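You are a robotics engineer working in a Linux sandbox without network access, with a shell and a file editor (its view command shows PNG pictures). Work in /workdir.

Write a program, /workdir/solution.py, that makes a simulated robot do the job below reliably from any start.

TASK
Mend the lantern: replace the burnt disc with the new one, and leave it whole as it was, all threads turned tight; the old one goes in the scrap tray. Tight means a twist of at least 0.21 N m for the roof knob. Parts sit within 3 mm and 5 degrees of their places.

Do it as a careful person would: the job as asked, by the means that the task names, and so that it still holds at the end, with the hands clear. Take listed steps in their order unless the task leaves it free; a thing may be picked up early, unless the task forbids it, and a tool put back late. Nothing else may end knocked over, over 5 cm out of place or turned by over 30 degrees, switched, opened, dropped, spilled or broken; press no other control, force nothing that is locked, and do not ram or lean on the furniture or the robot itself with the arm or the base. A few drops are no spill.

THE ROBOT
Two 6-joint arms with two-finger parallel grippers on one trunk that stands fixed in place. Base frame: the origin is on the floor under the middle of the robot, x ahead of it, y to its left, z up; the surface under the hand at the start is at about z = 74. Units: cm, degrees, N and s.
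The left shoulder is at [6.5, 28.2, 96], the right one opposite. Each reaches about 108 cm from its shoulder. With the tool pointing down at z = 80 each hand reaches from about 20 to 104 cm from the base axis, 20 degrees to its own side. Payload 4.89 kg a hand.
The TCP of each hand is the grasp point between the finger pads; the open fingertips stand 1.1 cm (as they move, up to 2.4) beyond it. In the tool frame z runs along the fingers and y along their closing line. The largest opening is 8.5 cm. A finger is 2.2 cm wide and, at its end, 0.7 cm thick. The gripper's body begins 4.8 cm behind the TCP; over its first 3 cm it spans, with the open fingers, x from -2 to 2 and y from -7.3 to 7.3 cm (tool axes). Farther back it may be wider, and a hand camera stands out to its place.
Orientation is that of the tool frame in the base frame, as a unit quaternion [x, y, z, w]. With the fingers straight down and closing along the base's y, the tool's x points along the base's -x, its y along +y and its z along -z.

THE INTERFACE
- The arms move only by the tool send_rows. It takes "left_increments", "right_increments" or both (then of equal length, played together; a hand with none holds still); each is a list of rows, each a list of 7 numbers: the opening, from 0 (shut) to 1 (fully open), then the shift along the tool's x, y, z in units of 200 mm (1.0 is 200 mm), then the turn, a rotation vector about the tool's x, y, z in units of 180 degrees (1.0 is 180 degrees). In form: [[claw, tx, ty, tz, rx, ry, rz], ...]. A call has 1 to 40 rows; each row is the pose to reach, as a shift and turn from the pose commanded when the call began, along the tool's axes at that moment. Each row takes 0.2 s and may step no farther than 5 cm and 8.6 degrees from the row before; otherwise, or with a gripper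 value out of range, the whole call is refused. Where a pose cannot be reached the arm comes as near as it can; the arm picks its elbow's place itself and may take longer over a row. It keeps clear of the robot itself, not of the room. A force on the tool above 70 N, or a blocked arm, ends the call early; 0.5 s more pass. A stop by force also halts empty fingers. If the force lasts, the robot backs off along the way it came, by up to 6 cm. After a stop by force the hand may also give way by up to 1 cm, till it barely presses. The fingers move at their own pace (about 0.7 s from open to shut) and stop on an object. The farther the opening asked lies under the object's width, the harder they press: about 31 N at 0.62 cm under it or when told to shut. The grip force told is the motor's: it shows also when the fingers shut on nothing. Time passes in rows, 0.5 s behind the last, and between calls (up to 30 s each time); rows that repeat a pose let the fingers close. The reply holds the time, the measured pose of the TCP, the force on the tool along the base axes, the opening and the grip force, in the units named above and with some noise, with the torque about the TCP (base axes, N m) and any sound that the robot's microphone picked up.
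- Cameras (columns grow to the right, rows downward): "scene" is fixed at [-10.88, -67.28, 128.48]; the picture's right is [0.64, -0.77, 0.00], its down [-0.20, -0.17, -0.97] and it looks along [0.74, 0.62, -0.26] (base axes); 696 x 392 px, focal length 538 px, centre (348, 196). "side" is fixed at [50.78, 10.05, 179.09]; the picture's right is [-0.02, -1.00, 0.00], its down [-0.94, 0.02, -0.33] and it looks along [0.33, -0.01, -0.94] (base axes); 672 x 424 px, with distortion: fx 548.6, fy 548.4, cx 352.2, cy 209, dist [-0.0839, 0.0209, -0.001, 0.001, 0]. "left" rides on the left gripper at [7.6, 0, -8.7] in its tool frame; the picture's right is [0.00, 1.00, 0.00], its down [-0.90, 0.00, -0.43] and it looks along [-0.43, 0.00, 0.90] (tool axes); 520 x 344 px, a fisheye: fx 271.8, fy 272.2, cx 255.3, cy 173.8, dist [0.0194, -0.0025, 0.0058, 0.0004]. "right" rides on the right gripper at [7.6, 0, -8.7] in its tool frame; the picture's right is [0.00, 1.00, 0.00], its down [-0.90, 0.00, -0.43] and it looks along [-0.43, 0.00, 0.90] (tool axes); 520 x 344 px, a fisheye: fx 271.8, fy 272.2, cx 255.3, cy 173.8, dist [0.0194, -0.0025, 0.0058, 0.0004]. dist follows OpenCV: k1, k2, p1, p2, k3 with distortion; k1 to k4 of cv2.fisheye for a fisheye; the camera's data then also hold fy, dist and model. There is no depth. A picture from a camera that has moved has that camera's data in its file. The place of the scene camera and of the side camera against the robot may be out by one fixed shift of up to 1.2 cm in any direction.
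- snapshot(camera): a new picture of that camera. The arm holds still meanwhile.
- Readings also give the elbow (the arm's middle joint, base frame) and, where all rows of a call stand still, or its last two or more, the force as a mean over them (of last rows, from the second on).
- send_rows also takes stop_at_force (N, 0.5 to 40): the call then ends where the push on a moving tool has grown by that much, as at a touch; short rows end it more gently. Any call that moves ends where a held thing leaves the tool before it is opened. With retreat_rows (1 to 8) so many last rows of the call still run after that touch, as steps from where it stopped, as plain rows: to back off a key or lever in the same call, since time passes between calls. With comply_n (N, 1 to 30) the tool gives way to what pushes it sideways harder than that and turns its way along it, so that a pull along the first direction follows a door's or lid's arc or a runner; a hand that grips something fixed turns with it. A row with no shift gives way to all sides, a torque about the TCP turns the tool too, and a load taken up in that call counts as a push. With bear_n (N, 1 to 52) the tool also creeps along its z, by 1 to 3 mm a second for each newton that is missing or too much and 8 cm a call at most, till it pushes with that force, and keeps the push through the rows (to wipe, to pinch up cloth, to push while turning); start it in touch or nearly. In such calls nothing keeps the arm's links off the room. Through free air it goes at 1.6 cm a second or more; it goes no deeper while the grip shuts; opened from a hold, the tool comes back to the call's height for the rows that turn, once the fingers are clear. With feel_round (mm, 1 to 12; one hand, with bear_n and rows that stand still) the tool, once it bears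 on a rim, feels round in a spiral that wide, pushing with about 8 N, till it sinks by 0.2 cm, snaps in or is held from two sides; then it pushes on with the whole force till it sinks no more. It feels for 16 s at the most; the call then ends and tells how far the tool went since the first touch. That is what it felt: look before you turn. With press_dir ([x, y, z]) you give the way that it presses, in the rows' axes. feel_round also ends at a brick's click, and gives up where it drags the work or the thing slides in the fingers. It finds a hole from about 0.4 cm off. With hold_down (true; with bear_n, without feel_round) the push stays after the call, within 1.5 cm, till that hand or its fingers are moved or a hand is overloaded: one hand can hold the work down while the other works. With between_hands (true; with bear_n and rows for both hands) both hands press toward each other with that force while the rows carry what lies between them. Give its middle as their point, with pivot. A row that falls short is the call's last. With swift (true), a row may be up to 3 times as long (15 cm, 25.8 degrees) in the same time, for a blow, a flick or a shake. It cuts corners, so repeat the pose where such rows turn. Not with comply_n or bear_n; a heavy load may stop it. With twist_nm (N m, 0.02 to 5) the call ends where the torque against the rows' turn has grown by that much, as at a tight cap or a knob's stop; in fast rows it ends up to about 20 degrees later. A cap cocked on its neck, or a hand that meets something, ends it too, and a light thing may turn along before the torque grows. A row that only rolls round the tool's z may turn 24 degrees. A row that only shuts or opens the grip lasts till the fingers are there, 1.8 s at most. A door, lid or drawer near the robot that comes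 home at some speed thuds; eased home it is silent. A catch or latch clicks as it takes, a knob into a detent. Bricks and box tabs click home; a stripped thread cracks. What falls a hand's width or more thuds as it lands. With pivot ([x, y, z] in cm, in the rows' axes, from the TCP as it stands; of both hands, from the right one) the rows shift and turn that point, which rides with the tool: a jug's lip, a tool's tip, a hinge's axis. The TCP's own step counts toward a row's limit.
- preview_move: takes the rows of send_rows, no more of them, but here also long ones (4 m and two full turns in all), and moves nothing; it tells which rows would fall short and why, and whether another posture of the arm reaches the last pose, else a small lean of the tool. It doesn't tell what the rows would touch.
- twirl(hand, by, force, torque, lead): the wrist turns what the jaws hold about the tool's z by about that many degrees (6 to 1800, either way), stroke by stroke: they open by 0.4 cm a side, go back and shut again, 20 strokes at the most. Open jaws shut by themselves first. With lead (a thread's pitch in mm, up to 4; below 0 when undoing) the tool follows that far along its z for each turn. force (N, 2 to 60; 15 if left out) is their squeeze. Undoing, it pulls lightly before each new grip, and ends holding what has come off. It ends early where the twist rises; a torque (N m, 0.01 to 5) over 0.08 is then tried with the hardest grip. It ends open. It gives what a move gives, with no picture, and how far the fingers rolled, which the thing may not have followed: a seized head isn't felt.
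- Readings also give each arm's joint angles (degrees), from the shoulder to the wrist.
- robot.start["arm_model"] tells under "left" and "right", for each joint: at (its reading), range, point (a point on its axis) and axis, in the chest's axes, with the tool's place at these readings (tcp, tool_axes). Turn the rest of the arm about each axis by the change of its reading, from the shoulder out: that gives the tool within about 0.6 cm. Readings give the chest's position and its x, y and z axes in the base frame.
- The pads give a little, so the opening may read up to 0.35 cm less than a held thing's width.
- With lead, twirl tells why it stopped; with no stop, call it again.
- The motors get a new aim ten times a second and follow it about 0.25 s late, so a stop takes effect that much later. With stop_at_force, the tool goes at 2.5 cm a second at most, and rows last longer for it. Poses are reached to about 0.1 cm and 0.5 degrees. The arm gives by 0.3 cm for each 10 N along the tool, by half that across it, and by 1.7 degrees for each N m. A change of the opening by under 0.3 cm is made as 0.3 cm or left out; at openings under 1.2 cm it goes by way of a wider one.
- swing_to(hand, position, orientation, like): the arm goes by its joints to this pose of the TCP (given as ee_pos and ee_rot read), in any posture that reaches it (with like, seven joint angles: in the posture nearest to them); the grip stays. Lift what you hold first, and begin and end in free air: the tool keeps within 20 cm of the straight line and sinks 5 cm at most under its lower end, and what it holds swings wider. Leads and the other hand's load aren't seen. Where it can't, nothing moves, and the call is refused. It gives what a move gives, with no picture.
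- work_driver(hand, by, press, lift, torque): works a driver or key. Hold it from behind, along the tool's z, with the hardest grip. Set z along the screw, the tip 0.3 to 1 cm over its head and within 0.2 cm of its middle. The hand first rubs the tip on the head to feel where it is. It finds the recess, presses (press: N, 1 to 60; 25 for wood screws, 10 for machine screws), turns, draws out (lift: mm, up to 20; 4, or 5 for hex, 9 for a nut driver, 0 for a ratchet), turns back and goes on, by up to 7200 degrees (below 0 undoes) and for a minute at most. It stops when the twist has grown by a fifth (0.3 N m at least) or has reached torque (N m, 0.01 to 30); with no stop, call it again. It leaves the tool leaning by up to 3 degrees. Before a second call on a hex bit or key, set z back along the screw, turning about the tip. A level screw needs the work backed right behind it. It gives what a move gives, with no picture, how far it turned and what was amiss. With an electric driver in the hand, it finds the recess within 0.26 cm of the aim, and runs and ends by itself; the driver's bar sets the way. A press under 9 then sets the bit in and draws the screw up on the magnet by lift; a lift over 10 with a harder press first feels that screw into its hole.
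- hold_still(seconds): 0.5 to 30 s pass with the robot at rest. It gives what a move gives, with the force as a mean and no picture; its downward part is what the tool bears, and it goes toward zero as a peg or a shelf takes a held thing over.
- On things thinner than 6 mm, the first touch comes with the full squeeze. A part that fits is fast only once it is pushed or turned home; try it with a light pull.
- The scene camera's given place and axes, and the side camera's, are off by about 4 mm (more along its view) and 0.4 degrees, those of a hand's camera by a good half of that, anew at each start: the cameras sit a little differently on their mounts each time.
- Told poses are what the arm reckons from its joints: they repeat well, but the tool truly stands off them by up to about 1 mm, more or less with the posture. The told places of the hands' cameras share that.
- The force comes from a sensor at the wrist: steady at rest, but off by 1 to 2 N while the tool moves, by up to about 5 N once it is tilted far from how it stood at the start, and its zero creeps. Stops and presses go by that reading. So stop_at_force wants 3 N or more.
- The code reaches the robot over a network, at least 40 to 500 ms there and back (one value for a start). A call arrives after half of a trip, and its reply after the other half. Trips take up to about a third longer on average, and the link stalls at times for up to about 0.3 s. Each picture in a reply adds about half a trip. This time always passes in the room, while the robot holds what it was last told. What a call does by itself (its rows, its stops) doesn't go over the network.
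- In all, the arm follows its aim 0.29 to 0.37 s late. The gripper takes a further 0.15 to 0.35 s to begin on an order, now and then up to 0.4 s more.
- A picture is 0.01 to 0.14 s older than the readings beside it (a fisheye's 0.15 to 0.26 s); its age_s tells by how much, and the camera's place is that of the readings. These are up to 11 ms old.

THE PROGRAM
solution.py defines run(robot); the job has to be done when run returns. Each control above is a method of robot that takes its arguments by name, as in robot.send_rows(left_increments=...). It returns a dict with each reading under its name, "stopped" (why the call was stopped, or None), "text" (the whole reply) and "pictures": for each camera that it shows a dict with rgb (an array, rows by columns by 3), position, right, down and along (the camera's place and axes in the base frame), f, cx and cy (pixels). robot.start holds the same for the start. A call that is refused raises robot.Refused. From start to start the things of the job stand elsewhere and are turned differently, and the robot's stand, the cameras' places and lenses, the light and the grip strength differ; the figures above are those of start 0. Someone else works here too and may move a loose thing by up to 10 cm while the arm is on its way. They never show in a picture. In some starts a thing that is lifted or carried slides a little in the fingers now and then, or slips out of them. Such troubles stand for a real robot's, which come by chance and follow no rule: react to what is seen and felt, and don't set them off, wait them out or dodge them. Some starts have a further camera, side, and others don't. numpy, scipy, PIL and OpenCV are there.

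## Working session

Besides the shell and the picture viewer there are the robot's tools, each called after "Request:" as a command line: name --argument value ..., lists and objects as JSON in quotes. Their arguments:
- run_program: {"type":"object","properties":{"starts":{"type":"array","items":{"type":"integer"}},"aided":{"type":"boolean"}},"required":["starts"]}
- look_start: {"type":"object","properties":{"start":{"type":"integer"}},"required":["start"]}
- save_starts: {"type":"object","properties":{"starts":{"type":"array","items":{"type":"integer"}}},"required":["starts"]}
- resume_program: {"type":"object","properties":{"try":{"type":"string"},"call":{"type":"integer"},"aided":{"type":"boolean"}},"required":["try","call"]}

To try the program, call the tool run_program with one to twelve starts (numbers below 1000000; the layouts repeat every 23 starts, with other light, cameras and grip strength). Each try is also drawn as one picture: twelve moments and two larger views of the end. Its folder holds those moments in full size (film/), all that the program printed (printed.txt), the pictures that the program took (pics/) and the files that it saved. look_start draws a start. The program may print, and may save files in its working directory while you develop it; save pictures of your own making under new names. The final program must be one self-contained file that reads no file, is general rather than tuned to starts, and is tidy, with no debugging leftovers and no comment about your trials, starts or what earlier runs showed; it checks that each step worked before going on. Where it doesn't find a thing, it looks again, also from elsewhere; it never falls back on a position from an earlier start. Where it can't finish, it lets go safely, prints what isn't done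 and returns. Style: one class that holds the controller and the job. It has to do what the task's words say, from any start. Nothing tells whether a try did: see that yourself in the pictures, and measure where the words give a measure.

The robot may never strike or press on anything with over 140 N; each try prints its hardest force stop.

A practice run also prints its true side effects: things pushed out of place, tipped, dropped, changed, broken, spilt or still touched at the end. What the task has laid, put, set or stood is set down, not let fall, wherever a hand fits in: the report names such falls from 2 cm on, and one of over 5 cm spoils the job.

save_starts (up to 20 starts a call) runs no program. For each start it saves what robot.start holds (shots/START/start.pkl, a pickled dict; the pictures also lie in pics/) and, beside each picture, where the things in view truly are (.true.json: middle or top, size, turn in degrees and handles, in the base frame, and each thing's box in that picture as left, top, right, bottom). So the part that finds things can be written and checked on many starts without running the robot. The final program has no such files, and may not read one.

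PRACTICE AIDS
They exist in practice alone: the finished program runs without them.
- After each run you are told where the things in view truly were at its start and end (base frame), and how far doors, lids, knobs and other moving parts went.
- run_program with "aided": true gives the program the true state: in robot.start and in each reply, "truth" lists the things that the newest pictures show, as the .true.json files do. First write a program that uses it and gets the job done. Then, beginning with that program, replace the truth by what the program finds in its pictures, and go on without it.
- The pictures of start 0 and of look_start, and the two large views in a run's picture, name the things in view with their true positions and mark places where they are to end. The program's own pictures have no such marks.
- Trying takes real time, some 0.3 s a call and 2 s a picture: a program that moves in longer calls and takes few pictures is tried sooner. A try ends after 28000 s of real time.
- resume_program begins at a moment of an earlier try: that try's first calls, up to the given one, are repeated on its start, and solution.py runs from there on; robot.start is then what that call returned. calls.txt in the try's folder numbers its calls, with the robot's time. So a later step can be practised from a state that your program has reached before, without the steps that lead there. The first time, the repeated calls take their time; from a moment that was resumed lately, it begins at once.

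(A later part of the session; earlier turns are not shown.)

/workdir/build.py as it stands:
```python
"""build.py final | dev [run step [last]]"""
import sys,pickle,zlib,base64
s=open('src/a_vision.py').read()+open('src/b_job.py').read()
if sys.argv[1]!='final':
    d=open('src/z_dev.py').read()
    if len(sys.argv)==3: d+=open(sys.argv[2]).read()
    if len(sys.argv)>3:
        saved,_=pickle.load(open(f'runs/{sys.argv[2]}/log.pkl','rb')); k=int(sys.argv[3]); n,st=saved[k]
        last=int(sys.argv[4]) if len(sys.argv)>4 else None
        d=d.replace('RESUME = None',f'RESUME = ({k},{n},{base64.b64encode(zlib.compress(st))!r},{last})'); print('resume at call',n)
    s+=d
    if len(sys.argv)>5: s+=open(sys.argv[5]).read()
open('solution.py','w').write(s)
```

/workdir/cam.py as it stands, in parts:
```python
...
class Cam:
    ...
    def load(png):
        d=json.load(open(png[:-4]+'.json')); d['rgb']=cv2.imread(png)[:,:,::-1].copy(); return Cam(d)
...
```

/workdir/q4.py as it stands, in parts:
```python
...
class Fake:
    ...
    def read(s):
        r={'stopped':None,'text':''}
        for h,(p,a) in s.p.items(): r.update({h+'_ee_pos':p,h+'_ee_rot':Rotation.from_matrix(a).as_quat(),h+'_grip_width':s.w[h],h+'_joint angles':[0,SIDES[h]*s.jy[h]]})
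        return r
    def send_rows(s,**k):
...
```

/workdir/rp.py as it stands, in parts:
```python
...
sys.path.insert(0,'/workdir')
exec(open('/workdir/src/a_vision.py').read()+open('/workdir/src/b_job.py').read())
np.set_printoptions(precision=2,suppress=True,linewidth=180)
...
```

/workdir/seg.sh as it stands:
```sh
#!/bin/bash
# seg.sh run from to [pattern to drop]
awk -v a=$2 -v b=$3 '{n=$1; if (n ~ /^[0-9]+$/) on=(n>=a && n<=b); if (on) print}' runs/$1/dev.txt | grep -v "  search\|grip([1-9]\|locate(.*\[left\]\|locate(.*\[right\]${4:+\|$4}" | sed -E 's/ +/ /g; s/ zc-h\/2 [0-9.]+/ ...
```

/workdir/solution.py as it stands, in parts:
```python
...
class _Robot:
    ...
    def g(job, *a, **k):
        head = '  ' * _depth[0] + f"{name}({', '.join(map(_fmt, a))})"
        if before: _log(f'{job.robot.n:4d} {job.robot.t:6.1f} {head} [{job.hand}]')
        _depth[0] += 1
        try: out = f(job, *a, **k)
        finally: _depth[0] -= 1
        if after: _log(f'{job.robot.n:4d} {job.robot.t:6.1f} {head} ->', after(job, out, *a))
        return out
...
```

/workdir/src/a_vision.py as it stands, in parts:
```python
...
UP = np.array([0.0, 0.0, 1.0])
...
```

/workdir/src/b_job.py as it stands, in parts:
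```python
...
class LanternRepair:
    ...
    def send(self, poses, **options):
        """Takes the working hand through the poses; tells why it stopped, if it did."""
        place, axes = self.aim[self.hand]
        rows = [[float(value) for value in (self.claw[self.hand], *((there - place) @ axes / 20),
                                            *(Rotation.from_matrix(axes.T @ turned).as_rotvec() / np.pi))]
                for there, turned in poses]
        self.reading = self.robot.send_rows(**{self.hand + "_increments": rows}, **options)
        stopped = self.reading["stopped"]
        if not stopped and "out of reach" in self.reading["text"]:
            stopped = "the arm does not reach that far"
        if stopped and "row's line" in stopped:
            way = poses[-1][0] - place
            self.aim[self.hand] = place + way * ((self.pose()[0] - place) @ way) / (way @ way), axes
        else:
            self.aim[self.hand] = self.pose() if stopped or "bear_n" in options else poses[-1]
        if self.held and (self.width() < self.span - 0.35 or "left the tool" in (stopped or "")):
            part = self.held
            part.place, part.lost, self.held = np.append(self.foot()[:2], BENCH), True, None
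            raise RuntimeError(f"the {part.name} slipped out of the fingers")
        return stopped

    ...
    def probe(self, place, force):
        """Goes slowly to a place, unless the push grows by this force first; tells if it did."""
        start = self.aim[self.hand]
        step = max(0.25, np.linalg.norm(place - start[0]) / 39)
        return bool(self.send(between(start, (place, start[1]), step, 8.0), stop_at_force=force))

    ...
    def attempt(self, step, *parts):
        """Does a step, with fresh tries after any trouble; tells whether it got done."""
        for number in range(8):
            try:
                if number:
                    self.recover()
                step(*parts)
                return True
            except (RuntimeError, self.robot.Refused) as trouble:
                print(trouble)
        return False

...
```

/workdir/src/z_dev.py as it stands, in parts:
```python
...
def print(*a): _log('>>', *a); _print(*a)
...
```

```bash
cd /workdir && cp -r src src_v4 && python3 - <<'E'
import pickle,glob,numpy as np
for d in sorted(glob.glob('runs/020_*')):
    saved,log=pickle.load(open(d+'/log.pkl','rb'))
    tw=[(n,rep['stopped'],[ (k,v) for k,v in rep.items() if 'roll' in k or 'turned' in k]) for n,name,kw,rep in log if name=='twirl']
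    F=max((np.linalg.norm(rep[h+'_force']),n) for n,name,kw,rep in log if 'left_force' in rep for h in ('left','right'))
    print(d[9:],tw,'maxF %.1f at %d'%F, 'feels',sum('feel_round' in kw for _,_,kw,_ in log))
E
grep -n "slipped" runs/020_start85/dev.txt; n=$(grep -B1 "slipped" runs/020_start85/dev.txt | grep -o '![0-9]*' | head -1 | tr -d '!'); ./seg.sh 020_start85 $((n-6)) $((n+45)) | head -48
```

```text
start100 [(241, 'the twist at the wrist rose to the torque asked for', [('fingers rolled', 0.0)])] maxF 4.4 at 226 feels 1
start103 [(247, 'the twist at the wrist rose to the torque asked for', [('fingers rolled', 8.0)])] maxF 25.1 at 193 feels 2
start85 [(282, 'the twist at the wrist rose to the torque asked for', [('fingers rolled', 0.0)])] maxF 9.7 at 266 feels 3
start86 [(257, 'the twist at the wrist rose to the torque asked for', [('fingers rolled', 8.0)])] maxF 4.1 at 182 feels 0
start87 [(241, 'the twist at the wrist rose to the torque asked for', [('fingers rolled', 7.0)])] maxF 4.0 at 226 feels 1
start88 [(258, 'the twist at the wrist rose to the torque asked for', [('fingers rolled', 0.0)])] maxF 4.9 at 243 feels 2
start92 [(246, 'the twist at the wrist rose to the torque asked for', [('fingers rolled', 0.0)])] maxF 4.1 at 231 feels 0
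start93 [(239, 'the twist at the wrist rose to the torque asked for', [('fingers rolled', 0.0)])] maxF 4.5 at 31 feels 0
start94 [(243, 'the twist at the wrist rose to the torque asked for', [('fingers rolled', 0.0)])] maxF 4.8 at 240 feels 2
start95 [(258, 'the twist at the wrist rose to the torque asked for', [('fingers rolled', 9.0)])] maxF 6.0 at 243 feels 3
start96 [(279, 'the twist at the wrist rose to the torque asked for', [('fingers rolled', 12.0)])] maxF 3.8 at 239 feels 1
start98 [(239, 'the twist at the wrist rose to the torque asked for', [('fingers rolled', 11.0)])] maxF 5.1 at 224 feels 0
141:>> the large louvre slipped out of the fingers
 136 416.5 hover(large louvre, yaw-6/lean28/bank-0, 4.20) -> [ 69.97 -12.95 74. ] mount TRUE [69.9, -13.0, 75.3] yaw -90.0 tilt 0
 137 421.5 probe([ 69.23 -12.87 77.82], 6) -> False at [ 69.22 -12.93 77.86] F [-1.5, 0.4, 1.0] Tz -0.03 w 4.2
 138 423.1 grip(0) -> at [ 69.22 -12.92 77.86] F [-1.6, 0.1, 1.0] Tz -0.03 w 2.35
 139 427.2 probe([ 69.23 -12.87 81.82], 15) -> False at [ 69.28 -12.9 81.77] F [-1.7, -0.1, -1.0] Tz -0.04 w 2.35
 !140 send_rows stopped in row 9 (left hand): the held thing left the tool; the commanded pose is now the measured one []
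>> the large louvre slipped out of the fingers
 140 429.6 recover() [left]
 140 429.6 let_go() [left]
 142 435.4 probe([77.27 3.65 86.9 ], 15) -> False at [77.26 3.65 86.87] F [-1.5, -0.4, 0.5] Tz -0.01 w 1.67
 145 443.7 locate(globe) -> [69.05 74.96 74. ] mounted False lost False TRUE [69.0, 74.9, 78.7] yaw -89.0 tilt 0
 145 443.7 install(large louvre) [left]
 153 468.6 inspect(large louvre, [75.7 -1.24 75.31]) -> mid [75.77 -1.24 75.2 ] tilt 0.2 up [ 0. -0. 1.] trust 1.22 TRUE [75.7, -1.3, 75.3] yaw -86.0 tilt 0
 153 468.6 locate(large louvre) -> [75.77 -1.24 74. ] mounted False lost False TRUE [75.7, -1.3, 75.3] yaw -86.0 tilt 0
 153 468.6 fetch(left, large louvre, 28) [left]
 153 468.6 take(large louvre, yaw-6/lean28/bank-0) [left]
 156 482.4 hover(large louvre, yaw-6/lean28/bank-0, 4.20) -> [75.77 -1.25 74. ] mount TRUE [75.7, -1.3, 75.3] yaw -86.0 tilt 0
 157 487.2 probe([75.03 -1.17 77.82], 6) -> False at [75.1 -1.19 77.78] F [-1.8, -0.2, 0.6] Tz 0.01 w 4.25
 158 489.2 grip(0) -> at [75.1 -1.19 77.82] F [-2.0, 0.2, 0.5] Tz -0.01 w 0.0
>> the fingers did not get the large louvre
 158 489.2 recover() [left]
 158 489.2 let_go() [left]
 160 495.0 probe([75.03 -1.17 81.82], 15) -> False at [75.05 -1.22 81.81] F [-2.2, 0.2, 0.3] Tz -0.04 w 1.67
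 163 503.7 locate(globe) -> [69.02 74.97 74. ] mounted False lost False TRUE [69.0, 74.9, 78.7] yaw -89.0 tilt 0
 163 503.7 install(large louvre) [left]
 171 528.3 inspect(large louvre, [70.58 4.23 75.3 ]) -> mid [70.64 4.23 75.23] tilt 0.2 up [0. 0. 1.] trust 1.22 TRUE [70.6, 4.2, 75.3] yaw -86.0 tilt 0
 171 528.3 locate(large louvre) -> [70.64 4.23 74. ] mounted False lost False TRUE [70.6, 4.2, 75.3] yaw -86.0 tilt 0
 171 528.3 fetch(left, large louvre, 28) [left]
 171 528.3 take(large louvre, yaw-6/lean28/bank-0) [left]
 174 543.3 hover(large louvre, yaw-6/lean28/bank-0, 4.20) -> [70.63 4.24 74. ] mount TRUE [70.6, 4.2, 75.3] yaw -86.0 tilt 0
 175 548.0 probe([69.89 4.32 77.82], 6) -> False at [69.89 4.3 77.83] F [-1.1, 0.2, 0.9] Tz -0.02 w 4.25
 176 549.7 grip(0) -> at [69.88 4.3 77.83] F [-1.1, 0.0, 1.6] Tz -0.01 w 2.35
 177 553.8 probe([69.89 4.32 81.82], 15) -> False at [69.91 4.32 81.83] F [-0.9, -0.6, -0.7] Tz -0.01 w 2.35
 179 557.6 sense() -> foot [86.09 20.06 93.68] d_offset [-0.02 -0. -0.02] up [-0.91 0.13] TRUE [86.0, 20.0, 94.9] yaw -86.0 tilt 0
 180 561.2 probe([85.28 20.13 82.09], 5) -> True at [85.4 20.1 93.66] F [-1.1, -0.2, 1.1] Tz -0.01 w 2.35
 180 561.2 lower([86.03 20.05 79.8 ], 5) -> 10.07 at [85.4 20.1 93.66] F [-1.1, -0.2, 1.1] Tz -0.01 w 2.35
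 181 574.1 feel() -> None at [85.34 20.07 85.61] F [-2.5, 0.0, 0.3] Tz -0.01 w 2.35
 182 577.1 probe([85.34 20.07 82.09], 5) -> True at [85.36 20.06 83.62] F [-1.6, -0.2, 1.6] Tz 0.01 w 2.31
 182 577.1 lower([86.09 19.99 79.8 ], 5) -> 0.03 at [85.36 20.06 83.62] F [-1.6, -0.2, 1.6] Tz 0.01 w 2.31
 185 580.5 sits(large louvre) -> True TRUE [86.0, 19.9, 81.1] yaw -84.0 tilt 0
 185 580.5 install(medium louvre) [left]
```

```bash
cd /workdir && ./seg.sh 020_start103 186 252 | grep -v "probe(\|locate(" | cut -c1-170 | head -64; python3 - <<'E'
import pickle
saved,log=pickle.load(open('/workdir/runs/020_start103/log.pkl','rb'))
for n,name,kw,rep in log:
    if name=='twirl': print(rep['text'][:1500].split('truth')[0])
E
```

```text
 187 554.2 hover(globe, yaw77/lean-0/bank0, 2.02) -> [69.06 65.04 74. ] mount TRUE [69.0, 64.9, 78.7] yaw -91.0 tilt 0
 189 561.0 grip(0) -> at [63.25 66.4 83.84] F [-0.1, 0.0, 0.5] Tz 0.03 w 0.28
 192 571.7 sense() -> foot [86. 9.96 93.63] d_offset [ 0.03 -0.04 0.07] up [-0.06 0.07] TRUE [85.9, 9.9, 98.4] yaw -91.0 tilt 0
 193 580.7 lower([86.07 10.06 78.3 ], 5) -> -0.06 at [80.21 11.43 88.13] F [-9.8, 3.0, 22.9] Tz -0.43 w 0.28
 196 584.2 sits(globe) -> True TRUE [86.0, 9.9, 83.0] yaw -91.0 tilt 0
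 196 584.2 install(roof) [left]
 199 591.0 fetch(left, roof, 0) [left]
 199 591.0 take(roof, yaw-13/lean-0/bank0) [left]
 202 597.2 hover(roof, yaw-13/lean-0/bank0, 4.90) -> [88.98 36.01 74. ] mount TRUE [88.9, 35.9, 75.3] yaw -80.0 tilt 0
 204 604.0 grip(0) -> at [88.99 36.04 77.81] F [-0.1, -0.2, 0.6] Tz 0.04 w 2.76
 207 612.3 sense() -> foot [86.09 10.1 93.71] d_offset [-0.04 0. 0.02] up [ 0.31 -0.3 ] TRUE [86.0, 10.1, 95.0] yaw -80.0 tilt 0
 208 619.1 lower([86.07 10.06 87.8 ], 5) -> 0.02 at [86.06 10.07 91.63] F [0.0, 0.4, -1.9] Tz 0.02 w 2.76
 211 622.4 sits(roof) -> True TRUE [86.0, 10.0, 89.1] yaw -80.0 tilt 0
 211 622.4 install(knob) [left]
 220 646.8 inspect(knob, [65.03 41.1 75.1 ]) -> mid [65.07 41.14 75.1 ] tilt 0.0 up [0. 0. 1.] trust 1.00 TRUE [65.0, 41.1, 75.1] yaw 145.0 tilt 0
 220 646.8 fetch(left, knob, 0) [left]
 220 646.8 take(knob, yaw-13/lean-0/bank0) [left]
 223 651.3 hover(knob, yaw-13/lean-0/bank0, 5.00) -> [65.06 41.16 74. ] mount TRUE [65.0, 41.1, 75.1] yaw 145.0 tilt 0
 225 658.9 grip(0) -> at [65.09 41.08 76.54] F [-0.4, 0.6, 0.7] Tz 0.03 w 2.96
 226 663.0 screw() [left]
 228 670.0 sense() -> foot [86. 10.15 93.6 ] d_offset [-0.13 0. 0.09] up [ 1.48 -0.79] TRUE [86.1, 10.0, 94.8] yaw -60.0 tilt 0
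 229 673.7 lower([86.07 10.06 91.2 ]) -> 0.11 at [86.18 10.01 93.98] F [0.1, 0.4, 1.2] Tz 0.01 w 2.96
 230 678.6 roll(-310.00) -> False at [85.98 10.02 93.6 ] F [-9.2, 2.4, 1.2] Tz 0.05 w 2.96
 233 686.4 roll(310.00) -> False at [86.19 10. 93.61] F [-0.2, 0.0, 0.1] Tz 0.0 w 4.56
 234 691.3 roll(-310.00, -0.11) -> False at [86.17 10.07 93.47] F [-1.1, 0.4, -0.1] Tz 0.02 w 2.96
 235 695.9 roll(310.00) -> False at [86.18 10.06 93.48] F [-0.1, -0.1, -0.1] Tz 0.0 w 4.56
 236 702.2 roll(-310.00, -0.11) -> False at [86.13 10.06 93.34] F [-3.4, 1.0, 1.2] Tz 0.03 w 2.96
 237 706.7 roll(310.00) -> False at [86.15 10.06 93.34] F [0.1, -0.2, 0.6] Tz 0.03 w 4.56
 238 711.5 roll(-310.00, -0.11) -> False at [86.12 10.05 93.23] F [-4.3, -0.6, 0.9] Tz 0.06 w 2.96
 239 716.0 roll(310.00) -> False at [86.16 10.06 93.25] F [0.1, 0.0, -0.5] Tz 0.01 w 4.56
 240 721.6 roll(-310.00, -0.11) -> False at [86.12 10.04 93.12] F [-3.8, -0.6, 0.3] Tz 0.04 w 2.96
 241 726.4 roll(310.00) -> False at [86.17 10.04 93.14] F [0.1, -0.1, 0.2] Tz 0.01 w 4.56
 242 731.5 roll(-310.00, -0.11) -> False at [86.15 10.06 93.01] F [-4.1, 0.0, 0.0] Tz 0.04 w 2.96
 243 736.5 roll(310.00) -> False at [86.18 10.02 93.01] F [-0.2, 0.0, -0.2] Tz 0.0 w 4.56
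 244 743.0 roll(-310.00, -0.11) -> False at [86.14 10.05 92.89] F [-0.1, -0.7, -0.1] Tz 0.05 w 2.96
 245 747.5 roll(310.00) -> False at [86.15 10.04 92.92] F [0.1, -0.3, 0.3] Tz 0.02 w 4.56
 !246 send_rows stopped in row 5 (left hand): the torque grew by the amount asked; the commanded pose is now the measured one []
 246 750.0 roll(-310.00, -0.11) -> True at [86.06 9.94 92.89] F [-0.2, -0.3, 0.5] Tz -0.15 w 2.96
 !247 twirl the twist at the wrist rose to the torque asked for ['fingers rolled: 8.0', 'strokes: 2', 'stopped: the twist at the wrist rose to the torque asked for']
 247 763.4 tighten() -> None at [86.05 9.91 92.88] F [0.2, 0.3, 0.1] Tz 0.02 w 4.48
 250 766.7 sits(knob) -> True TRUE [86.0, 10.0, 91.5] yaw -154.0 tilt 0
 250 766.7 scrap(burnt disc) [left]
time_s: 763.4
left_ee_pos: [86.05, 9.91, 92.88]
left_ee_rot: [0.731, -0.683, -0.004, 0.002]
left_force: [0.2, 0.3, 0.1]
left_mean force: [0.29, 0.28, 0.19]
left_wrist_torque: [-0.04, 0.03, 0.02]
left_grip_width: 4.48
left_finger_force: 0.0
left_joint angles: [12.9, 58.5, 0.0, 33.0, 91.0, 90.0, 106.8]
left_elbow: [41.2, 33.21, 118.2]
right_ee_pos: [52.01, -45.03, 110.01]
right_ee_rot: [0.177, 0.984, 0.001, 0.001]
right_force: [-0.8, 0.2, 0.3]
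right_mean force: [-0.64, 0.12, 0.16]
right_wrist_torque: [-0.02, -0.11, 0.0]
right_grip_width: 8.53
right_finger_force: 0.0
right_joint angles: [-20.8, -6.7, 0.0, 102.6, 96.0, 89.8, -0.3]
right_elbow: [1.6, -39.6, 138.19]
chest position: [0.0, -0.0, 95.99]
chest axes: [[1.0, 0.0, 0.0], [0.0, 1.0, 0.0], [0.0, 0.0, 1.0]]
fingers rolled: 8.0
strokes: 2
stopped: the twist at the wrist rose to the torque asked for
```

```bash
cd /workdir && python3 build.py final && cat > lint.py <<'E'
import ast,re,collections,builtins
src=open('solution.py').read(); t=ast.parse(src)
loads=collections.Counter()
for n in ast.walk(t):
    if isinstance(n,ast.Name) and isinstance(n.ctx,ast.Load): loads[n.id]+=1
    if isinstance(n,ast.Attribute) and isinstance(n.ctx,ast.Load): loads[n.attr]+=1
top=set()
for n in t.body:
    if isinstance(n,(ast.Import,ast.ImportFrom)): top|={a.asname or a.name for a in n.names}
    elif isinstance(n,(ast.FunctionDef,ast.ClassDef)): top.add(n.name)
    elif isinstance(n,ast.Assign): top|={x.id for tg in n.targets for x in ast.walk(tg) if isinstance(x,ast.Name)}
print('unused top',[x for x in top if not loads[x]])
funcs=[n for n in t.body if isinstance(n,ast.FunctionDef)]+[m for c in t.body if isinstance(c,ast.ClassDef) for m in c.body if isinstance(m,ast.FunctionDef)]
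for f in funcs:
    if not loads[f.name] and f.name not in('run','__init__'): print('unused func',f.name)
    st={x.id for x in ast.walk(f) if isinstance(x,ast.Name) and isinstance(x.ctx,ast.Store)}|{a.arg for a in ast.walk(f) if isinstance(a,ast.arg)}|{g.name for g in ast.walk(f) if isinstance(g,ast.FunctionDef) and g is not f}
    ld={x.id for x in ast.walk(f) if isinstance(x,ast.Name) and isinstance(x.ctx,ast.Load)}
    if st-ld-{'_'}: print(f.name,'unused',st-ld-{'_'})
    if ld-st-top-set(dir(builtins)): print(f.name,'undefined',ld-st-top-set(dir(builtins)))
    if st&top: print(f.name,'shadows',st&top)
    if not ast.get_docstring(f): print('no doc',f.name,end='; ')
print('\nlong',[i+1 for i,l in enumerate(src.split('\n')) if len(l)>120],'lines',src.count('\n'),'open(' in src, re.findall(r'truth|pickle|debug|start \d',src))
E
python3 lint.py; python3 - <<'E'
import pickle,glob,numpy as np
c=[pickle.load(open(f,'rb')) for f in glob.glob('/workdir/shots/*/start.pkl')]
print(len(c),np.ptp([s['chest position'] for s in c],axis=0),np.ptp([s['arm_model']['left']['point'][0] for s in c],axis=0))
E
```

```text
unused top []
no doc run; no doc __init__; no doc width; no doc grip; no doc rest; no doc set_rod; let_go unused {'axes'}
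recover undefined {'trouble'}
attempt undefined {'trouble'}
no doc steps; no doc run; 
long [] lines 1360 False []
20 [0.04 0.05 0.05] [0. 0. 0.]
```

```bash
cd /workdir && python3 - <<'E'
b=open('src/b_job.py').read()
def sub(s,old,new):
    assert s.count(old)==1,(s.count(old),old); return s.replace(old,new)
b=sub(b,'''        place, axes = self.aim[self.hand]
        self.probe(place + 4 * UP, 15)
''','''        self.probe(self.aim[self.hand][0] + 4 * UP, 15)
''')
b=sub(b,'except (RuntimeError, self.robot.Refused) as trouble:','except (RuntimeError, ValueError, self.robot.Refused) as trouble:')
open('src/b_job.py','w').write(b)
E
cat > solution.py <<'E'
def run(robot):
    robot.send_rows(left_increments=[[0, 0, 0, 0, 0, 0, 0]])
    zero = robot.hold_still(seconds=1)['left_wrist_torque'][2]
    out = []
    for k in range(14):
        r = robot.send_rows(left_increments=[[0, 0, 0, 0, 0, 0, 0.5 / 180]] * 2)
        out.append(round(r['left_wrist_torque'][2] - zero, 2))
    print('tighter', out, [t['yaw'] for t in robot.snapshot(camera='left')['truth'] if 'knob' in t['name']])
    out = []
    for k in range(24):
        r = robot.send_rows(left_increments=[[0, 0, 0, 0, 0, 0, -2 / 180]] * 2)
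        out.append(round(r['left_wrist_torque'][2] - zero, 2))
    print('undo', out, [t['yaw'] for t in robot.snapshot(camera='left')['truth'] if 'knob' in t['name']])
E
```

```text
(no output)
```

Request:
resume_program --try "020_start93" --call 239 --aided true

```text
start 93: the program ran to its end; ended at 763 s after 42 calls; force stops 0; side effects: ln knob is still touched; picture: runs/021_start93/film.png
truly, at the start (base frame, cm): new disc middle [63.7, 18.1, 74.9], turned -159.0 degrees; large louvre middle [86.0, 20.0, 81.1], turned -90.0 degrees; medium louvre middle [86.0, 20.0, 83.7], turned -90.0 degrees; lantern globe middle [86.0, 20.0, 83.0], turned -90.0 degrees; lantern roof middle [86.0, 20.0, 89.1], turned -90.0 degrees; roof knob middle [86.0, 20.0, 91.5], turned -90.0 degrees; burnt disc middle [86.0, 20.0, 78.9], turned -90.0 degrees; scrap tray top [91.0, -18.5, 74.4], turned -90.0 degrees
truly, at the end (base frame, cm): new disc middle [86.0, 19.9, 78.9], turned -163.0 degrees; large louvre middle [86.0, 20.0, 81.1], turned -89.0 degrees; medium louvre middle [85.9, 20.0, 83.7], turned -89.0 degrees; small louvre middle [86.0, 19.9, 86.3], turned -89.0 degrees; lantern globe middle [86.1, 20.0, 83.0], turned -88.0 degrees; lantern roof middle [86.0, 20.0, 89.1], turned -90.0 degrees; roof knob middle [86.0, 20.0, 91.5], turned -33.0 degrees; burnt disc middle [68.1, -14.9, 74.9], turned -90.0 degrees; scrap tray top [91.0, -18.5, 74.4], turned -90.0 degrees; lantern leaflet middle [111.3, 13.8, 87.3], turned -89.0 degrees; scrap tray middle [91.0, -18.5, 76.7], turned -90.0 degrees
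tighter [-0.03, 0.13, 0.31, 0.3, 0.09, 0.37, 0.29, 0.38, 0.37, 0.27, 0.3, 0.36, 0.32, 0.37] [-79.0]
undo [-0.33, -0.3, -0.21, -0.26, -0.22, -0.28, -0.25, -0.23, -0.22, -0.19, -0.03, -0.13, -0.09, -0.08, -0.09, -0.07, -0.06, -0.04, -0.04, -0.04, -0.04, -0.05, -0.05, -0.06] [-33.0]
```

```bash
cd /workdir && cat > solution.py <<'E'
def run(robot):
    robot.send_rows(left_increments=[[0, 0, 0, 0, 0, 0, 0]])
    zero = robot.hold_still(seconds=1)['left_wrist_torque'][2]
    for part in range(3):
        out = []
        for k in range(10):
            r = robot.send_rows(left_increments=[[0, 0, 0, 0, 0, 0, 1.5 / 180]] * 2)
            out.append(round(r['left_wrist_torque'][2] - zero, 2))
            if 'heard' in r['text']: out.append('heard')
        print('tighter', out, [t['yaw'] for t in robot.snapshot(camera='left')['truth'] if 'knob' in t['name']])
E
```

```text
(no output)
```

Request:
resume_program --try "020_start93" --call 239 --aided true

```text
start 93: the program ran to its end; ended at 753 s after 35 calls; force stops 0; side effects: ln knob is still touched; picture: runs/022_start93/film.png
truly, at the start (base frame, cm): new disc middle [63.7, 18.1, 74.9], turned -159.0 degrees; large louvre middle [86.0, 20.0, 81.1], turned -90.0 degrees; medium louvre middle [86.0, 20.0, 83.7], turned -90.0 degrees; lantern globe middle [86.0, 20.0, 83.0], turned -90.0 degrees; lantern roof middle [86.0, 20.0, 89.1], turned -90.0 degrees; roof knob middle [86.0, 20.0, 91.5], turned -90.0 degrees; burnt disc middle [86.0, 20.0, 78.9], turned -90.0 degrees; scrap tray top [91.0, -18.5, 74.4], turned -90.0 degrees
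truly, at the end (base frame, cm): new disc middle [86.0, 19.9, 78.9], turned -163.0 degrees; large louvre middle [86.0, 20.0, 81.1], turned -89.0 degrees; medium louvre middle [85.9, 20.0, 83.7], turned -89.0 degrees; small louvre middle [86.0, 19.9, 86.3], turned -89.0 degrees; lantern globe middle [86.1, 20.0, 83.0], turned -88.0 degrees; lantern roof middle [86.0, 20.0, 89.1], turned -90.0 degrees; roof knob middle [86.0, 20.0, 91.5], turned -105.0 degrees; burnt disc middle [68.1, -14.9, 74.9], turned -90.0 degrees; scrap tray top [91.0, -18.5, 74.4], turned -90.0 degrees; lantern leaflet middle [111.3, 13.8, 87.3], turned -89.0 degrees; scrap tray middle [91.0, -18.5, 76.7], turned -90.0 degrees
tighter [0.3, 0.34, 0.25, 0.27, 0.42, 0.44, 0.46, 0.49, 0.48, 0.34] [-87.0]
tighter [0.39, 0.33, 0.51, 0.61, 0.51, 0.56, 0.55, 0.49, 0.59, 0.56] [-100.0]
tighter [0.67, 0.76, 0.38, 0.57, 0.63, 0.61, 0.62, 0.41, 0.4, 0.27] [-105.0]
```

```bash
cd /workdir && python3 - <<'E'
import pickle,glob,numpy as np
o={}
for d in sorted(glob.glob('runs/01[6-9]_*')+glob.glob('runs/020_*')):
    try: saved,log=pickle.load(open(d+'/log.pkl','rb'))
    except Exception: continue
    f=[rep['left_finger_force'] for n,name,kw,rep in log if 'left_finger_force' in rep and 2.8<rep['left_grip_width']<3.1 and rep['left_finger_force']>5]
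    o[d[14:]]=round(float(np.median(f)),1)
print(o['93'],sorted(o.values()))
E
```

```text
39.7 [29.8, 30.7, 30.8, 30.8, 30.9, 31.7, 31.7, 31.8, 31.8, 32.8, 32.8, 32.9, 33.8, 33.9, 34.7, 34.8, 34.8, 34.8, 34.9, 35.7, 35.7, 35.7, 35.8, 35.8, 35.8, 36.7, 36.8, 36.8, 36.8, 37.7, 37.7, 37.8, 37.8, 37.8, 38.8, 39.7, 39.7, 39.8, 39.8, 39.8, 39.8, 39.8, 39.8, 40.7, 40.7, 40.8, 40.8, 40.8, 40.8, 40.8, 40.8, 41.9, 42.8, 42.8, 42.8, 42.8, 42.8, 43.6, 43.8, 43.8]
```

```bash
cd /workdir && python3 build.py final && python3 lint.py && cp solution.py final_b.py && rm -rf src_v4 && cp -r src src_v4
```

```text
unused top []
no doc run; no doc __init__; no doc width; no doc grip; no doc rest; no doc set_rod; recover undefined {'trouble'}
attempt undefined {'trouble'}
no doc steps; no doc run; 
long [] lines 1359 False []
```

Request:
run_program --starts '[20,21,22,1017,2031,3045,4058,5072,6085,7098,8111,9125]'

```text
start 20: the program ran to its end; ended at 799 s after 284 calls; force stops 0; side effects: none; picture: runs/023_start20/film.png
truly, at the start (base frame, cm): new disc middle [65.1, 13.6, 74.9], turned 47.0 degrees; large louvre middle [86.0, 20.0, 81.1], turned -90.0 degrees; medium louvre middle [86.0, 20.0, 83.7], turned -90.0 degrees; lantern globe middle [86.0, 20.0, 83.0], turned -90.0 degrees; lantern roof middle [86.0, 20.0, 89.1], turned -90.0 degrees; roof knob middle [86.0, 20.0, 91.5], turned -90.0 degrees; burnt disc middle [86.0, 20.0, 78.9], turned -90.0 degrees; scrap tray top [91.0, -18.5, 74.4], turned -90.0 degrees
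truly, at the end (base frame, cm): new disc middle [86.1, 20.0, 78.9], turned 47.0 degrees; large louvre middle [86.1, 20.0, 81.1], turned -90.0 degrees; medium louvre middle [86.0, 20.1, 83.7], turned -89.0 degrees; small louvre middle [86.0, 19.9, 86.3], turned -89.0 degrees; lantern globe middle [86.1, 20.1, 83.0], turned -88.0 degrees; lantern roof middle [86.0, 20.1, 89.1], turned -91.0 degrees; roof knob middle [86.0, 20.0, 91.5], turned -74.0 degrees; burnt disc middle [91.1, -18.7, 75.3], turned -88.0 degrees; scrap tray top [91.0, -18.5, 74.4], turned -90.0 degrees
The lantern is mended, and the burnt disc lies in the scrap tray.

start 21: the program ran to its end; ended at 832 s after 277 calls; force stops 0; side effects: none; picture: runs/023_start21/film.png
truly, at the start (base frame, cm): new disc middle [71.9, 10.0, 74.9], turned 70.0 degrees; large louvre middle [86.0, 20.0, 81.1], turned -90.0 degrees; medium louvre middle [86.0, 20.0, 83.7], turned -90.0 degrees; lantern globe middle [86.0, 20.0, 83.0], turned -90.0 degrees; lantern roof middle [86.0, 20.0, 89.1], turned -90.0 degrees; roof knob middle [86.0, 20.0, 91.5], turned -90.0 degrees; burnt disc middle [86.0, 20.0, 78.9], turned -90.0 degrees; scrap tray top [91.0, -18.5, 74.4], turned -90.0 degrees
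truly, at the end (base frame, cm): new disc middle [86.1, 20.0, 78.9], turned 61.0 degrees; large louvre middle [86.1, 19.9, 81.1], turned -89.0 degrees; medium louvre middle [86.0, 20.0, 83.7], turned -89.0 degrees; small louvre middle [86.0, 19.9, 86.3], turned -89.0 degrees; lantern globe middle [86.1, 20.0, 83.0], turned -88.0 degrees; lantern roof middle [86.1, 20.0, 89.1], turned -90.0 degrees; roof knob middle [86.0, 20.0, 91.5], turned -75.0 degrees; burnt disc middle [91.3, -18.7, 75.3], turned -89.0 degrees; scrap tray top [91.0, -18.5, 74.4], turned -90.0 degrees
The lantern is mended, and the burnt disc lies in the scrap tray.

start 22: the program ran to its end; ended at 853 s after 290 calls; force stops 0; side effects: none; picture: runs/023_start22/film.png
truly, at the start (base frame, cm): new disc middle [72.4, 16.8, 74.9], turned -173.0 degrees; large louvre middle [86.0, 30.0, 81.1], turned -90.0 degrees; medium louvre middle [86.0, 30.0, 83.7], turned -90.0 degrees; lantern globe middle [86.0, 30.0, 83.0], turned -90.0 degrees; lantern roof middle [86.0, 30.0, 89.1], turned -90.0 degrees; roof knob middle [86.0, 30.0, 91.5], turned -90.0 degrees; burnt disc middle [86.0, 30.0, 78.9], turned -90.0 degrees; scrap tray top [91.0, -8.5, 74.4], turned -90.0 degrees
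truly, at the end (base frame, cm): new disc middle [85.9, 30.0, 78.9], turned -173.0 degrees; large louvre middle [86.0, 30.0, 81.1], turned -90.0 degrees; medium louvre middle [86.1, 29.9, 83.7], turned -91.0 degrees; lantern globe middle [86.1, 29.9, 83.0], turned -90.0 degrees; lantern roof middle [86.1, 30.0, 89.1], turned -90.0 degrees; roof knob middle [86.0, 30.0, 91.5], turned -84.0 degrees; burnt disc middle [91.4, -8.5, 75.3], turned -90.0 degrees; scrap tray top [91.0, -8.5, 74.4], turned -90.0 degrees
the small louvre is no longer where it was seen
The lantern is mended, and the burnt disc lies in the scrap tray.

start 1017: the program ran to its end; ended at 876 s after 281 calls; force stops 0; side effects: none; picture: runs/023_start1017/film.png
truly, at the start (base frame, cm): new disc middle [90.8, -1.2, 74.9], turned 136.0 degrees; large louvre middle [86.0, 15.0, 81.1], turned -90.0 degrees; medium louvre middle [86.0, 15.0, 83.7], turned -90.0 degrees; lantern globe middle [86.0, 15.0, 83.0], turned -90.0 degrees; lantern roof middle [86.0, 15.0, 89.1], turned -90.0 degrees; roof knob middle [86.0, 15.0, 91.5], turned -90.0 degrees; burnt disc middle [86.0, 15.0, 78.9], turned -90.0 degrees; scrap tray top [91.0, -23.5, 74.4], turned -90.0 degrees
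truly, at the end (base frame, cm): new disc middle [86.0, 15.0, 78.9], turned 121.0 degrees; large louvre middle [86.0, 15.0, 81.1], turned -76.0 degrees; medium louvre middle [86.0, 15.0, 83.7], turned -89.0 degrees; small louvre middle [86.1, 15.0, 86.3], turned -88.0 degrees; lantern globe middle [86.0, 15.0, 83.0], turned -88.0 degrees; lantern roof middle [86.0, 15.0, 89.1], turned -89.0 degrees; roof knob middle [86.0, 15.0, 91.5], turned -98.0 degrees; burnt disc middle [91.0, -23.6, 75.3], turned -85.0 degrees; scrap tray top [91.0, -23.5, 74.4], turned -90.0 degrees
The lantern is mended, and the burnt disc lies in the scrap tray.

start 2031: the program ran to its end; ended at 900 s after 302 calls; force stops 0; side effects: none; picture: runs/023_start2031/film.png
truly, at the start (base frame, cm): new disc middle [76.6, 0.3, 74.9], turned -86.0 degrees; large louvre middle [86.0, 20.0, 81.1], turned -90.0 degrees; medium louvre middle [86.0, 20.0, 83.7], turned -90.0 degrees; small louvre middle [86.0, 20.0, 86.3], turned -90.0 degrees; lantern globe middle [86.0, 20.0, 83.0], turned -90.0 degrees; lantern roof middle [86.0, 20.0, 89.1], turned -90.0 degrees; roof knob middle [86.0, 20.0, 91.5], turned -90.0 degrees; burnt disc middle [86.0, 20.0, 78.9], turned -90.0 degrees; scrap tray top [91.0, -18.5, 74.4], turned -90.0 degrees
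truly, at the end (base frame, cm): new disc middle [85.9, 20.0, 78.9], turned -118.0 degrees; large louvre middle [86.0, 20.0, 81.1], turned -89.0 degrees; medium louvre middle [86.0, 20.0, 83.7], turned -90.0 degrees; small louvre middle [86.0, 19.9, 86.3], turned -89.0 degrees; lantern globe middle [86.1, 19.9, 83.0], turned -88.0 degrees; lantern roof middle [86.0, 20.0, 89.1], turned -90.0 degrees; roof knob middle [86.0, 20.0, 91.5], turned -75.0 degrees; burnt disc middle [91.2, -18.8, 75.3], turned -76.0 degrees; scrap tray top [91.0, -18.5, 74.4], turned -90.0 degrees
the fingers did not get the new disc
The lantern is mended, and the burnt disc lies in the scrap tray.

start 3045: the program ran to its end; ended at 846 s after 294 calls; force stops 0; side effects: none; picture: runs/023_start3045/film.png
truly, at the start (base frame, cm): new disc middle [84.8, 10.2, 74.9], turned -108.0 degrees; large louvre middle [86.0, 30.0, 81.1], turned -90.0 degrees; medium louvre middle [86.0, 30.0, 83.7], turned -90.0 degrees; small louvre middle [86.0, 30.0, 86.3], turned -90.0 degrees; lantern globe middle [86.0, 30.0, 83.0], turned -90.0 degrees; lantern roof middle [86.0, 30.0, 89.1], turned -90.0 degrees; roof knob middle [86.0, 30.0, 91.5], turned -90.0 degrees; burnt disc middle [86.0, 30.0, 78.9], turned -90.0 degrees; scrap tray top [91.0, -8.5, 74.4], turned -90.0 degrees
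truly, at the end (base frame, cm): new disc middle [86.1, 30.0, 78.9], turned -111.0 degrees; large louvre middle [86.1, 30.0, 81.1], turned -90.0 degrees; medium louvre middle [86.0, 30.0, 83.7], turned -90.0 degrees; small louvre middle [85.9, 30.0, 86.3], turned -90.0 degrees; lantern globe middle [86.1, 30.0, 83.0], turned -89.0 degrees; lantern roof middle [86.0, 30.0, 89.1], turned -90.0 degrees; roof knob middle [86.0, 30.0, 91.5], turned -71.0 degrees; burnt disc middle [91.1, -8.5, 75.3], turned -90.0 degrees; scrap tray top [91.0, -8.5, 74.4], turned -90.0 degrees
the medium louvre slipped out of the fingers
The lantern is mended, and the burnt disc lies in the scrap tray.

start 4058: the program ran to its end; ended at 910 s after 288 calls; force stops 0; side effects: none; picture: runs/023_start4058/film.png
truly, at the start (base frame, cm): new disc middle [79.6, 4.3, 74.9], turned -13.0 degrees; large louvre middle [86.0, 20.0, 81.1], turned -90.0 degrees; medium louvre middle [86.0, 20.0, 83.7], turned -90.0 degrees; lantern globe middle [86.0, 20.0, 83.0], turned -90.0 degrees; lantern roof middle [86.0, 20.0, 89.1], turned -90.0 degrees; roof knob middle [86.0, 20.0, 91.5], turned -90.0 degrees; burnt disc middle [86.0, 20.0, 78.9], turned -90.0 degrees; scrap tray top [91.0, -18.5, 74.4], turned -90.0 degrees
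truly, at the end (base frame, cm): new disc middle [86.1, 20.0, 78.9], turned 17.0 degrees; large louvre middle [86.1, 20.0, 81.1], turned -90.0 degrees; medium louvre middle [86.1, 19.9, 83.7], turned -88.0 degrees; small louvre middle [86.0, 19.9, 86.3], turned -89.0 degrees; lantern globe middle [86.0, 20.0, 83.0], turned -88.0 degrees; lantern roof middle [85.9, 20.0, 89.1], turned -89.0 degrees; roof knob middle [86.0, 20.0, 91.5], turned -73.0 degrees; burnt disc middle [91.1, -18.5, 75.3], turned -82.0 degrees; scrap tray top [91.0, -18.5, 74.4], turned -90.0 degrees
the globe is no longer where it was seen
The lantern is mended, and the burnt disc lies in the scrap tray.

start 5072: the program ran to its end; ended at 830 s after 272 calls; force stops 0; side effects: none; picture: runs/023_start5072/film.png
truly, at the start (base frame, cm): new disc middle [73.1, 1.8, 74.9], turned 71.0 degrees; large louvre middle [86.0, 20.0, 81.1], turned -90.0 degrees; medium louvre middle [86.0, 20.0, 83.7], turned -90.0 degrees; lantern globe middle [86.0, 20.0, 83.0], turned -90.0 degrees; lantern roof middle [86.0, 20.0, 89.1], turned -90.0 degrees; roof knob middle [86.0, 20.0, 91.5], turned -90.0 degrees; burnt disc middle [86.0, 20.0, 78.9], turned -90.0 degrees; scrap tray top [91.0, -18.5, 74.4], turned -90.0 degrees
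truly, at the end (base frame, cm): new disc middle [86.1, 20.0, 78.9], turned 70.0 degrees; large louvre middle [86.0, 20.0, 81.1], turned -89.0 degrees; medium louvre middle [86.0, 20.0, 83.7], turned -89.0 degrees; small louvre middle [86.0, 20.0, 86.3], turned -90.0 degrees; lantern globe middle [86.2, 20.0, 83.0], turned -85.0 degrees; lantern roof middle [86.0, 20.0, 89.1], turned -90.0 degrees; roof knob middle [86.0, 20.0, 91.5], turned -73.0 degrees; burnt disc middle [91.1, -18.4, 75.3], turned -82.0 degrees; scrap tray top [91.0, -18.5, 74.4], turned -90.0 degrees
The lantern is mended, and the burnt disc lies in the scrap tray.

start 6085: the program ran to its end; ended at 1206 s after 351 calls; force stops 0; side effects: none; picture: runs/023_start6085/film.png
truly, at the start (base frame, cm): new disc middle [89.0, 6.1, 74.9], turned -144.0 degrees; large louvre middle [86.0, 25.0, 81.1], turned -90.0 degrees; medium louvre middle [86.0, 25.0, 83.7], turned -90.0 degrees; small louvre middle [86.0, 25.0, 86.3], turned -90.0 degrees; lantern globe middle [86.0, 25.0, 83.0], turned -90.0 degrees; lantern roof middle [86.0, 25.0, 89.1], turned -90.0 degrees; roof knob middle [86.0, 25.0, 91.5], turned -90.0 degrees; burnt disc middle [86.0, 25.0, 78.9], turned -90.0 degrees; scrap tray top [91.0, -13.5, 74.4], turned -90.0 degrees
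truly, at the end (base frame, cm): new disc middle [86.1, 25.0, 78.9], turned -144.0 degrees; large louvre middle [86.0, 25.0, 81.1], turned -83.0 degrees; medium louvre middle [86.0, 25.0, 83.7], turned 110.0 degrees; small louvre middle [86.1, 24.9, 86.3], turned -90.0 degrees; lantern globe middle [86.1, 24.9, 83.0], turned -85.0 degrees; lantern roof middle [86.0, 25.0, 89.1], turned -90.0 degrees; roof knob middle [86.0, 25.0, 91.5], turned -88.0 degrees; burnt disc middle [91.1, -13.6, 75.3], turned -90.0 degrees; scrap tray top [91.0, -13.5, 74.4], turned -90.0 degrees
the medium louvre slipped out of the fingers
The lantern is mended, and the burnt disc lies in the scrap tray.

start 7098: the program ran to its end; ended at 823 s after 279 calls; force stops 0; side effects: none; picture: runs/023_start7098/film.png
truly, at the start (base frame, cm): new disc middle [72.7, 8.2, 74.9], turned 146.0 degrees; large louvre middle [86.0, 20.0, 81.1], turned -90.0 degrees; medium louvre middle [86.0, 20.0, 83.7], turned -90.0 degrees; small louvre middle [86.0, 20.0, 86.3], turned -90.0 degrees; lantern globe middle [86.0, 20.0, 83.0], turned -90.0 degrees; lantern roof middle [86.0, 20.0, 89.1], turned -90.0 degrees; roof knob middle [86.0, 20.0, 91.5], turned -90.0 degrees; burnt disc middle [86.0, 20.0, 78.9], turned -90.0 degrees; scrap tray top [91.0, -18.5, 74.4], turned -90.0 degrees
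truly, at the end (base frame, cm): new disc middle [86.0, 20.0, 78.9], turned 151.0 degrees; large louvre middle [86.1, 20.0, 81.1], turned -89.0 degrees; medium louvre middle [85.9, 20.0, 83.7], turned -87.0 degrees; small louvre middle [85.9, 20.0, 86.3], turned -90.0 degrees; lantern globe middle [86.1, 20.0, 83.0], turned -89.0 degrees; lantern roof middle [86.0, 20.0, 89.1], turned -90.0 degrees; roof knob middle [86.0, 20.0, 91.5], turned -72.0 degrees; burnt disc middle [91.1, -18.7, 75.3], turned -88.0 degrees; scrap tray top [91.0, -18.5, 74.4], turned -90.0 degrees
The lantern is mended, and the burnt disc lies in the scrap tray.

start 8111: the program ran to its end; ended at 916 s after 312 calls; force stops 0; side effects: none; picture: runs/023_start8111/film.png
truly, at the start (base frame, cm): new disc middle [88.9, 1.3, 74.9], turned -132.0 degrees; large louvre middle [86.0, 20.0, 81.1], turned -90.0 degrees; medium louvre middle [86.0, 20.0, 83.7], turned -90.0 degrees; lantern globe middle [86.0, 20.0, 83.0], turned -90.0 degrees; lantern roof middle [86.0, 20.0, 89.1], turned -90.0 degrees; roof knob middle [86.0, 20.0, 91.5], turned -90.0 degrees; burnt disc middle [86.0, 20.0, 78.9], turned -90.0 degrees; scrap tray top [91.0, -18.5, 74.4], turned -90.0 degrees
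truly, at the end (base frame, cm): new disc middle [86.1, 20.0, 78.9], turned -131.0 degrees; large louvre middle [86.0, 20.0, 81.1], turned -90.0 degrees; medium louvre middle [86.1, 20.0, 83.7], turned -86.0 degrees; small louvre middle [86.0, 20.0, 86.3], turned -89.0 degrees; lantern globe middle [86.1, 20.0, 83.0], turned -89.0 degrees; lantern roof middle [86.0, 20.0, 89.1], turned -84.0 degrees; roof knob middle [86.0, 20.0, 91.5], turned -73.0 degrees; burnt disc middle [91.1, -18.6, 75.3], turned -82.0 degrees; scrap tray top [91.0, -18.5, 74.4], turned -90.0 degrees
the medium louvre is no longer where it was seen
the burnt disc slipped out of the fingers
The lantern is mended, and the burnt disc lies in the scrap tray.

start 9125: the program ran to its end; ended at 774 s after 272 calls; force stops 0; side effects: none; picture: runs/023_start9125/film.png
truly, at the start (base frame, cm): new disc middle [70.1, -9.1, 74.9], turned -127.0 degrees; large louvre middle [86.0, 10.0, 81.1], turned -90.0 degrees; medium louvre middle [86.0, 10.0, 83.7], turned -90.0 degrees; lantern globe middle [86.0, 10.0, 83.0], turned -90.0 degrees; lantern roof middle [86.0, 10.0, 89.1], turned -90.0 degrees; roof knob middle [86.0, 10.0, 91.5], turned -90.0 degrees; burnt disc middle [86.0, 10.0, 78.9], turned -90.0 degrees; scrap tray top [91.0, -28.5, 74.4], turned -90.0 degrees
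truly, at the end (base frame, cm): new disc middle [86.0, 10.0, 78.9], turned -126.0 degrees; large louvre middle [85.9, 10.0, 81.1], turned -87.0 degrees; medium louvre middle [86.0, 10.0, 83.7], turned -88.0 degrees; small louvre middle [86.0, 10.0, 86.3], turned -81.0 degrees; lantern globe middle [86.1, 10.0, 83.0], turned -92.0 degrees; lantern roof middle [85.9, 10.0, 89.1], turned -90.0 degrees; roof knob middle [86.0, 10.0, 91.5], turned -82.0 degrees; burnt disc middle [91.2, -28.5, 75.3], turned -88.0 degrees; scrap tray top [91.0, -28.5, 74.4], turned -90.0 degrees
The lantern is mended, and the burnt disc lies in the scrap tray.
```

```bash
cd /workdir && cmp solution.py final_b.py && echo same; ls runs | tail -15; ls runs/023_start22; cat runs/023_start22/printed.txt; python3 -c "import ast;ast.parse(open('solution.py').read());print('ok')"; grep -n -i -E "open\(|pickle|np\.load|imread|imwrite|truth|trial|start [0-9]" solution.py
```

```text
same
020_start98
021_start93
022_start93
023_start1017
023_start20
023_start2031
023_start21
023_start22
023_start3045
023_start4058
023_start5072
023_start6085
023_start7098
023_start8111
023_start9125
calls.txt
film
film.png
pics
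printed.txt
solution.py
the small louvre is no longer where it was seen
The lantern is mended, and the burnt disc lies in the scrap tray.
ok
```

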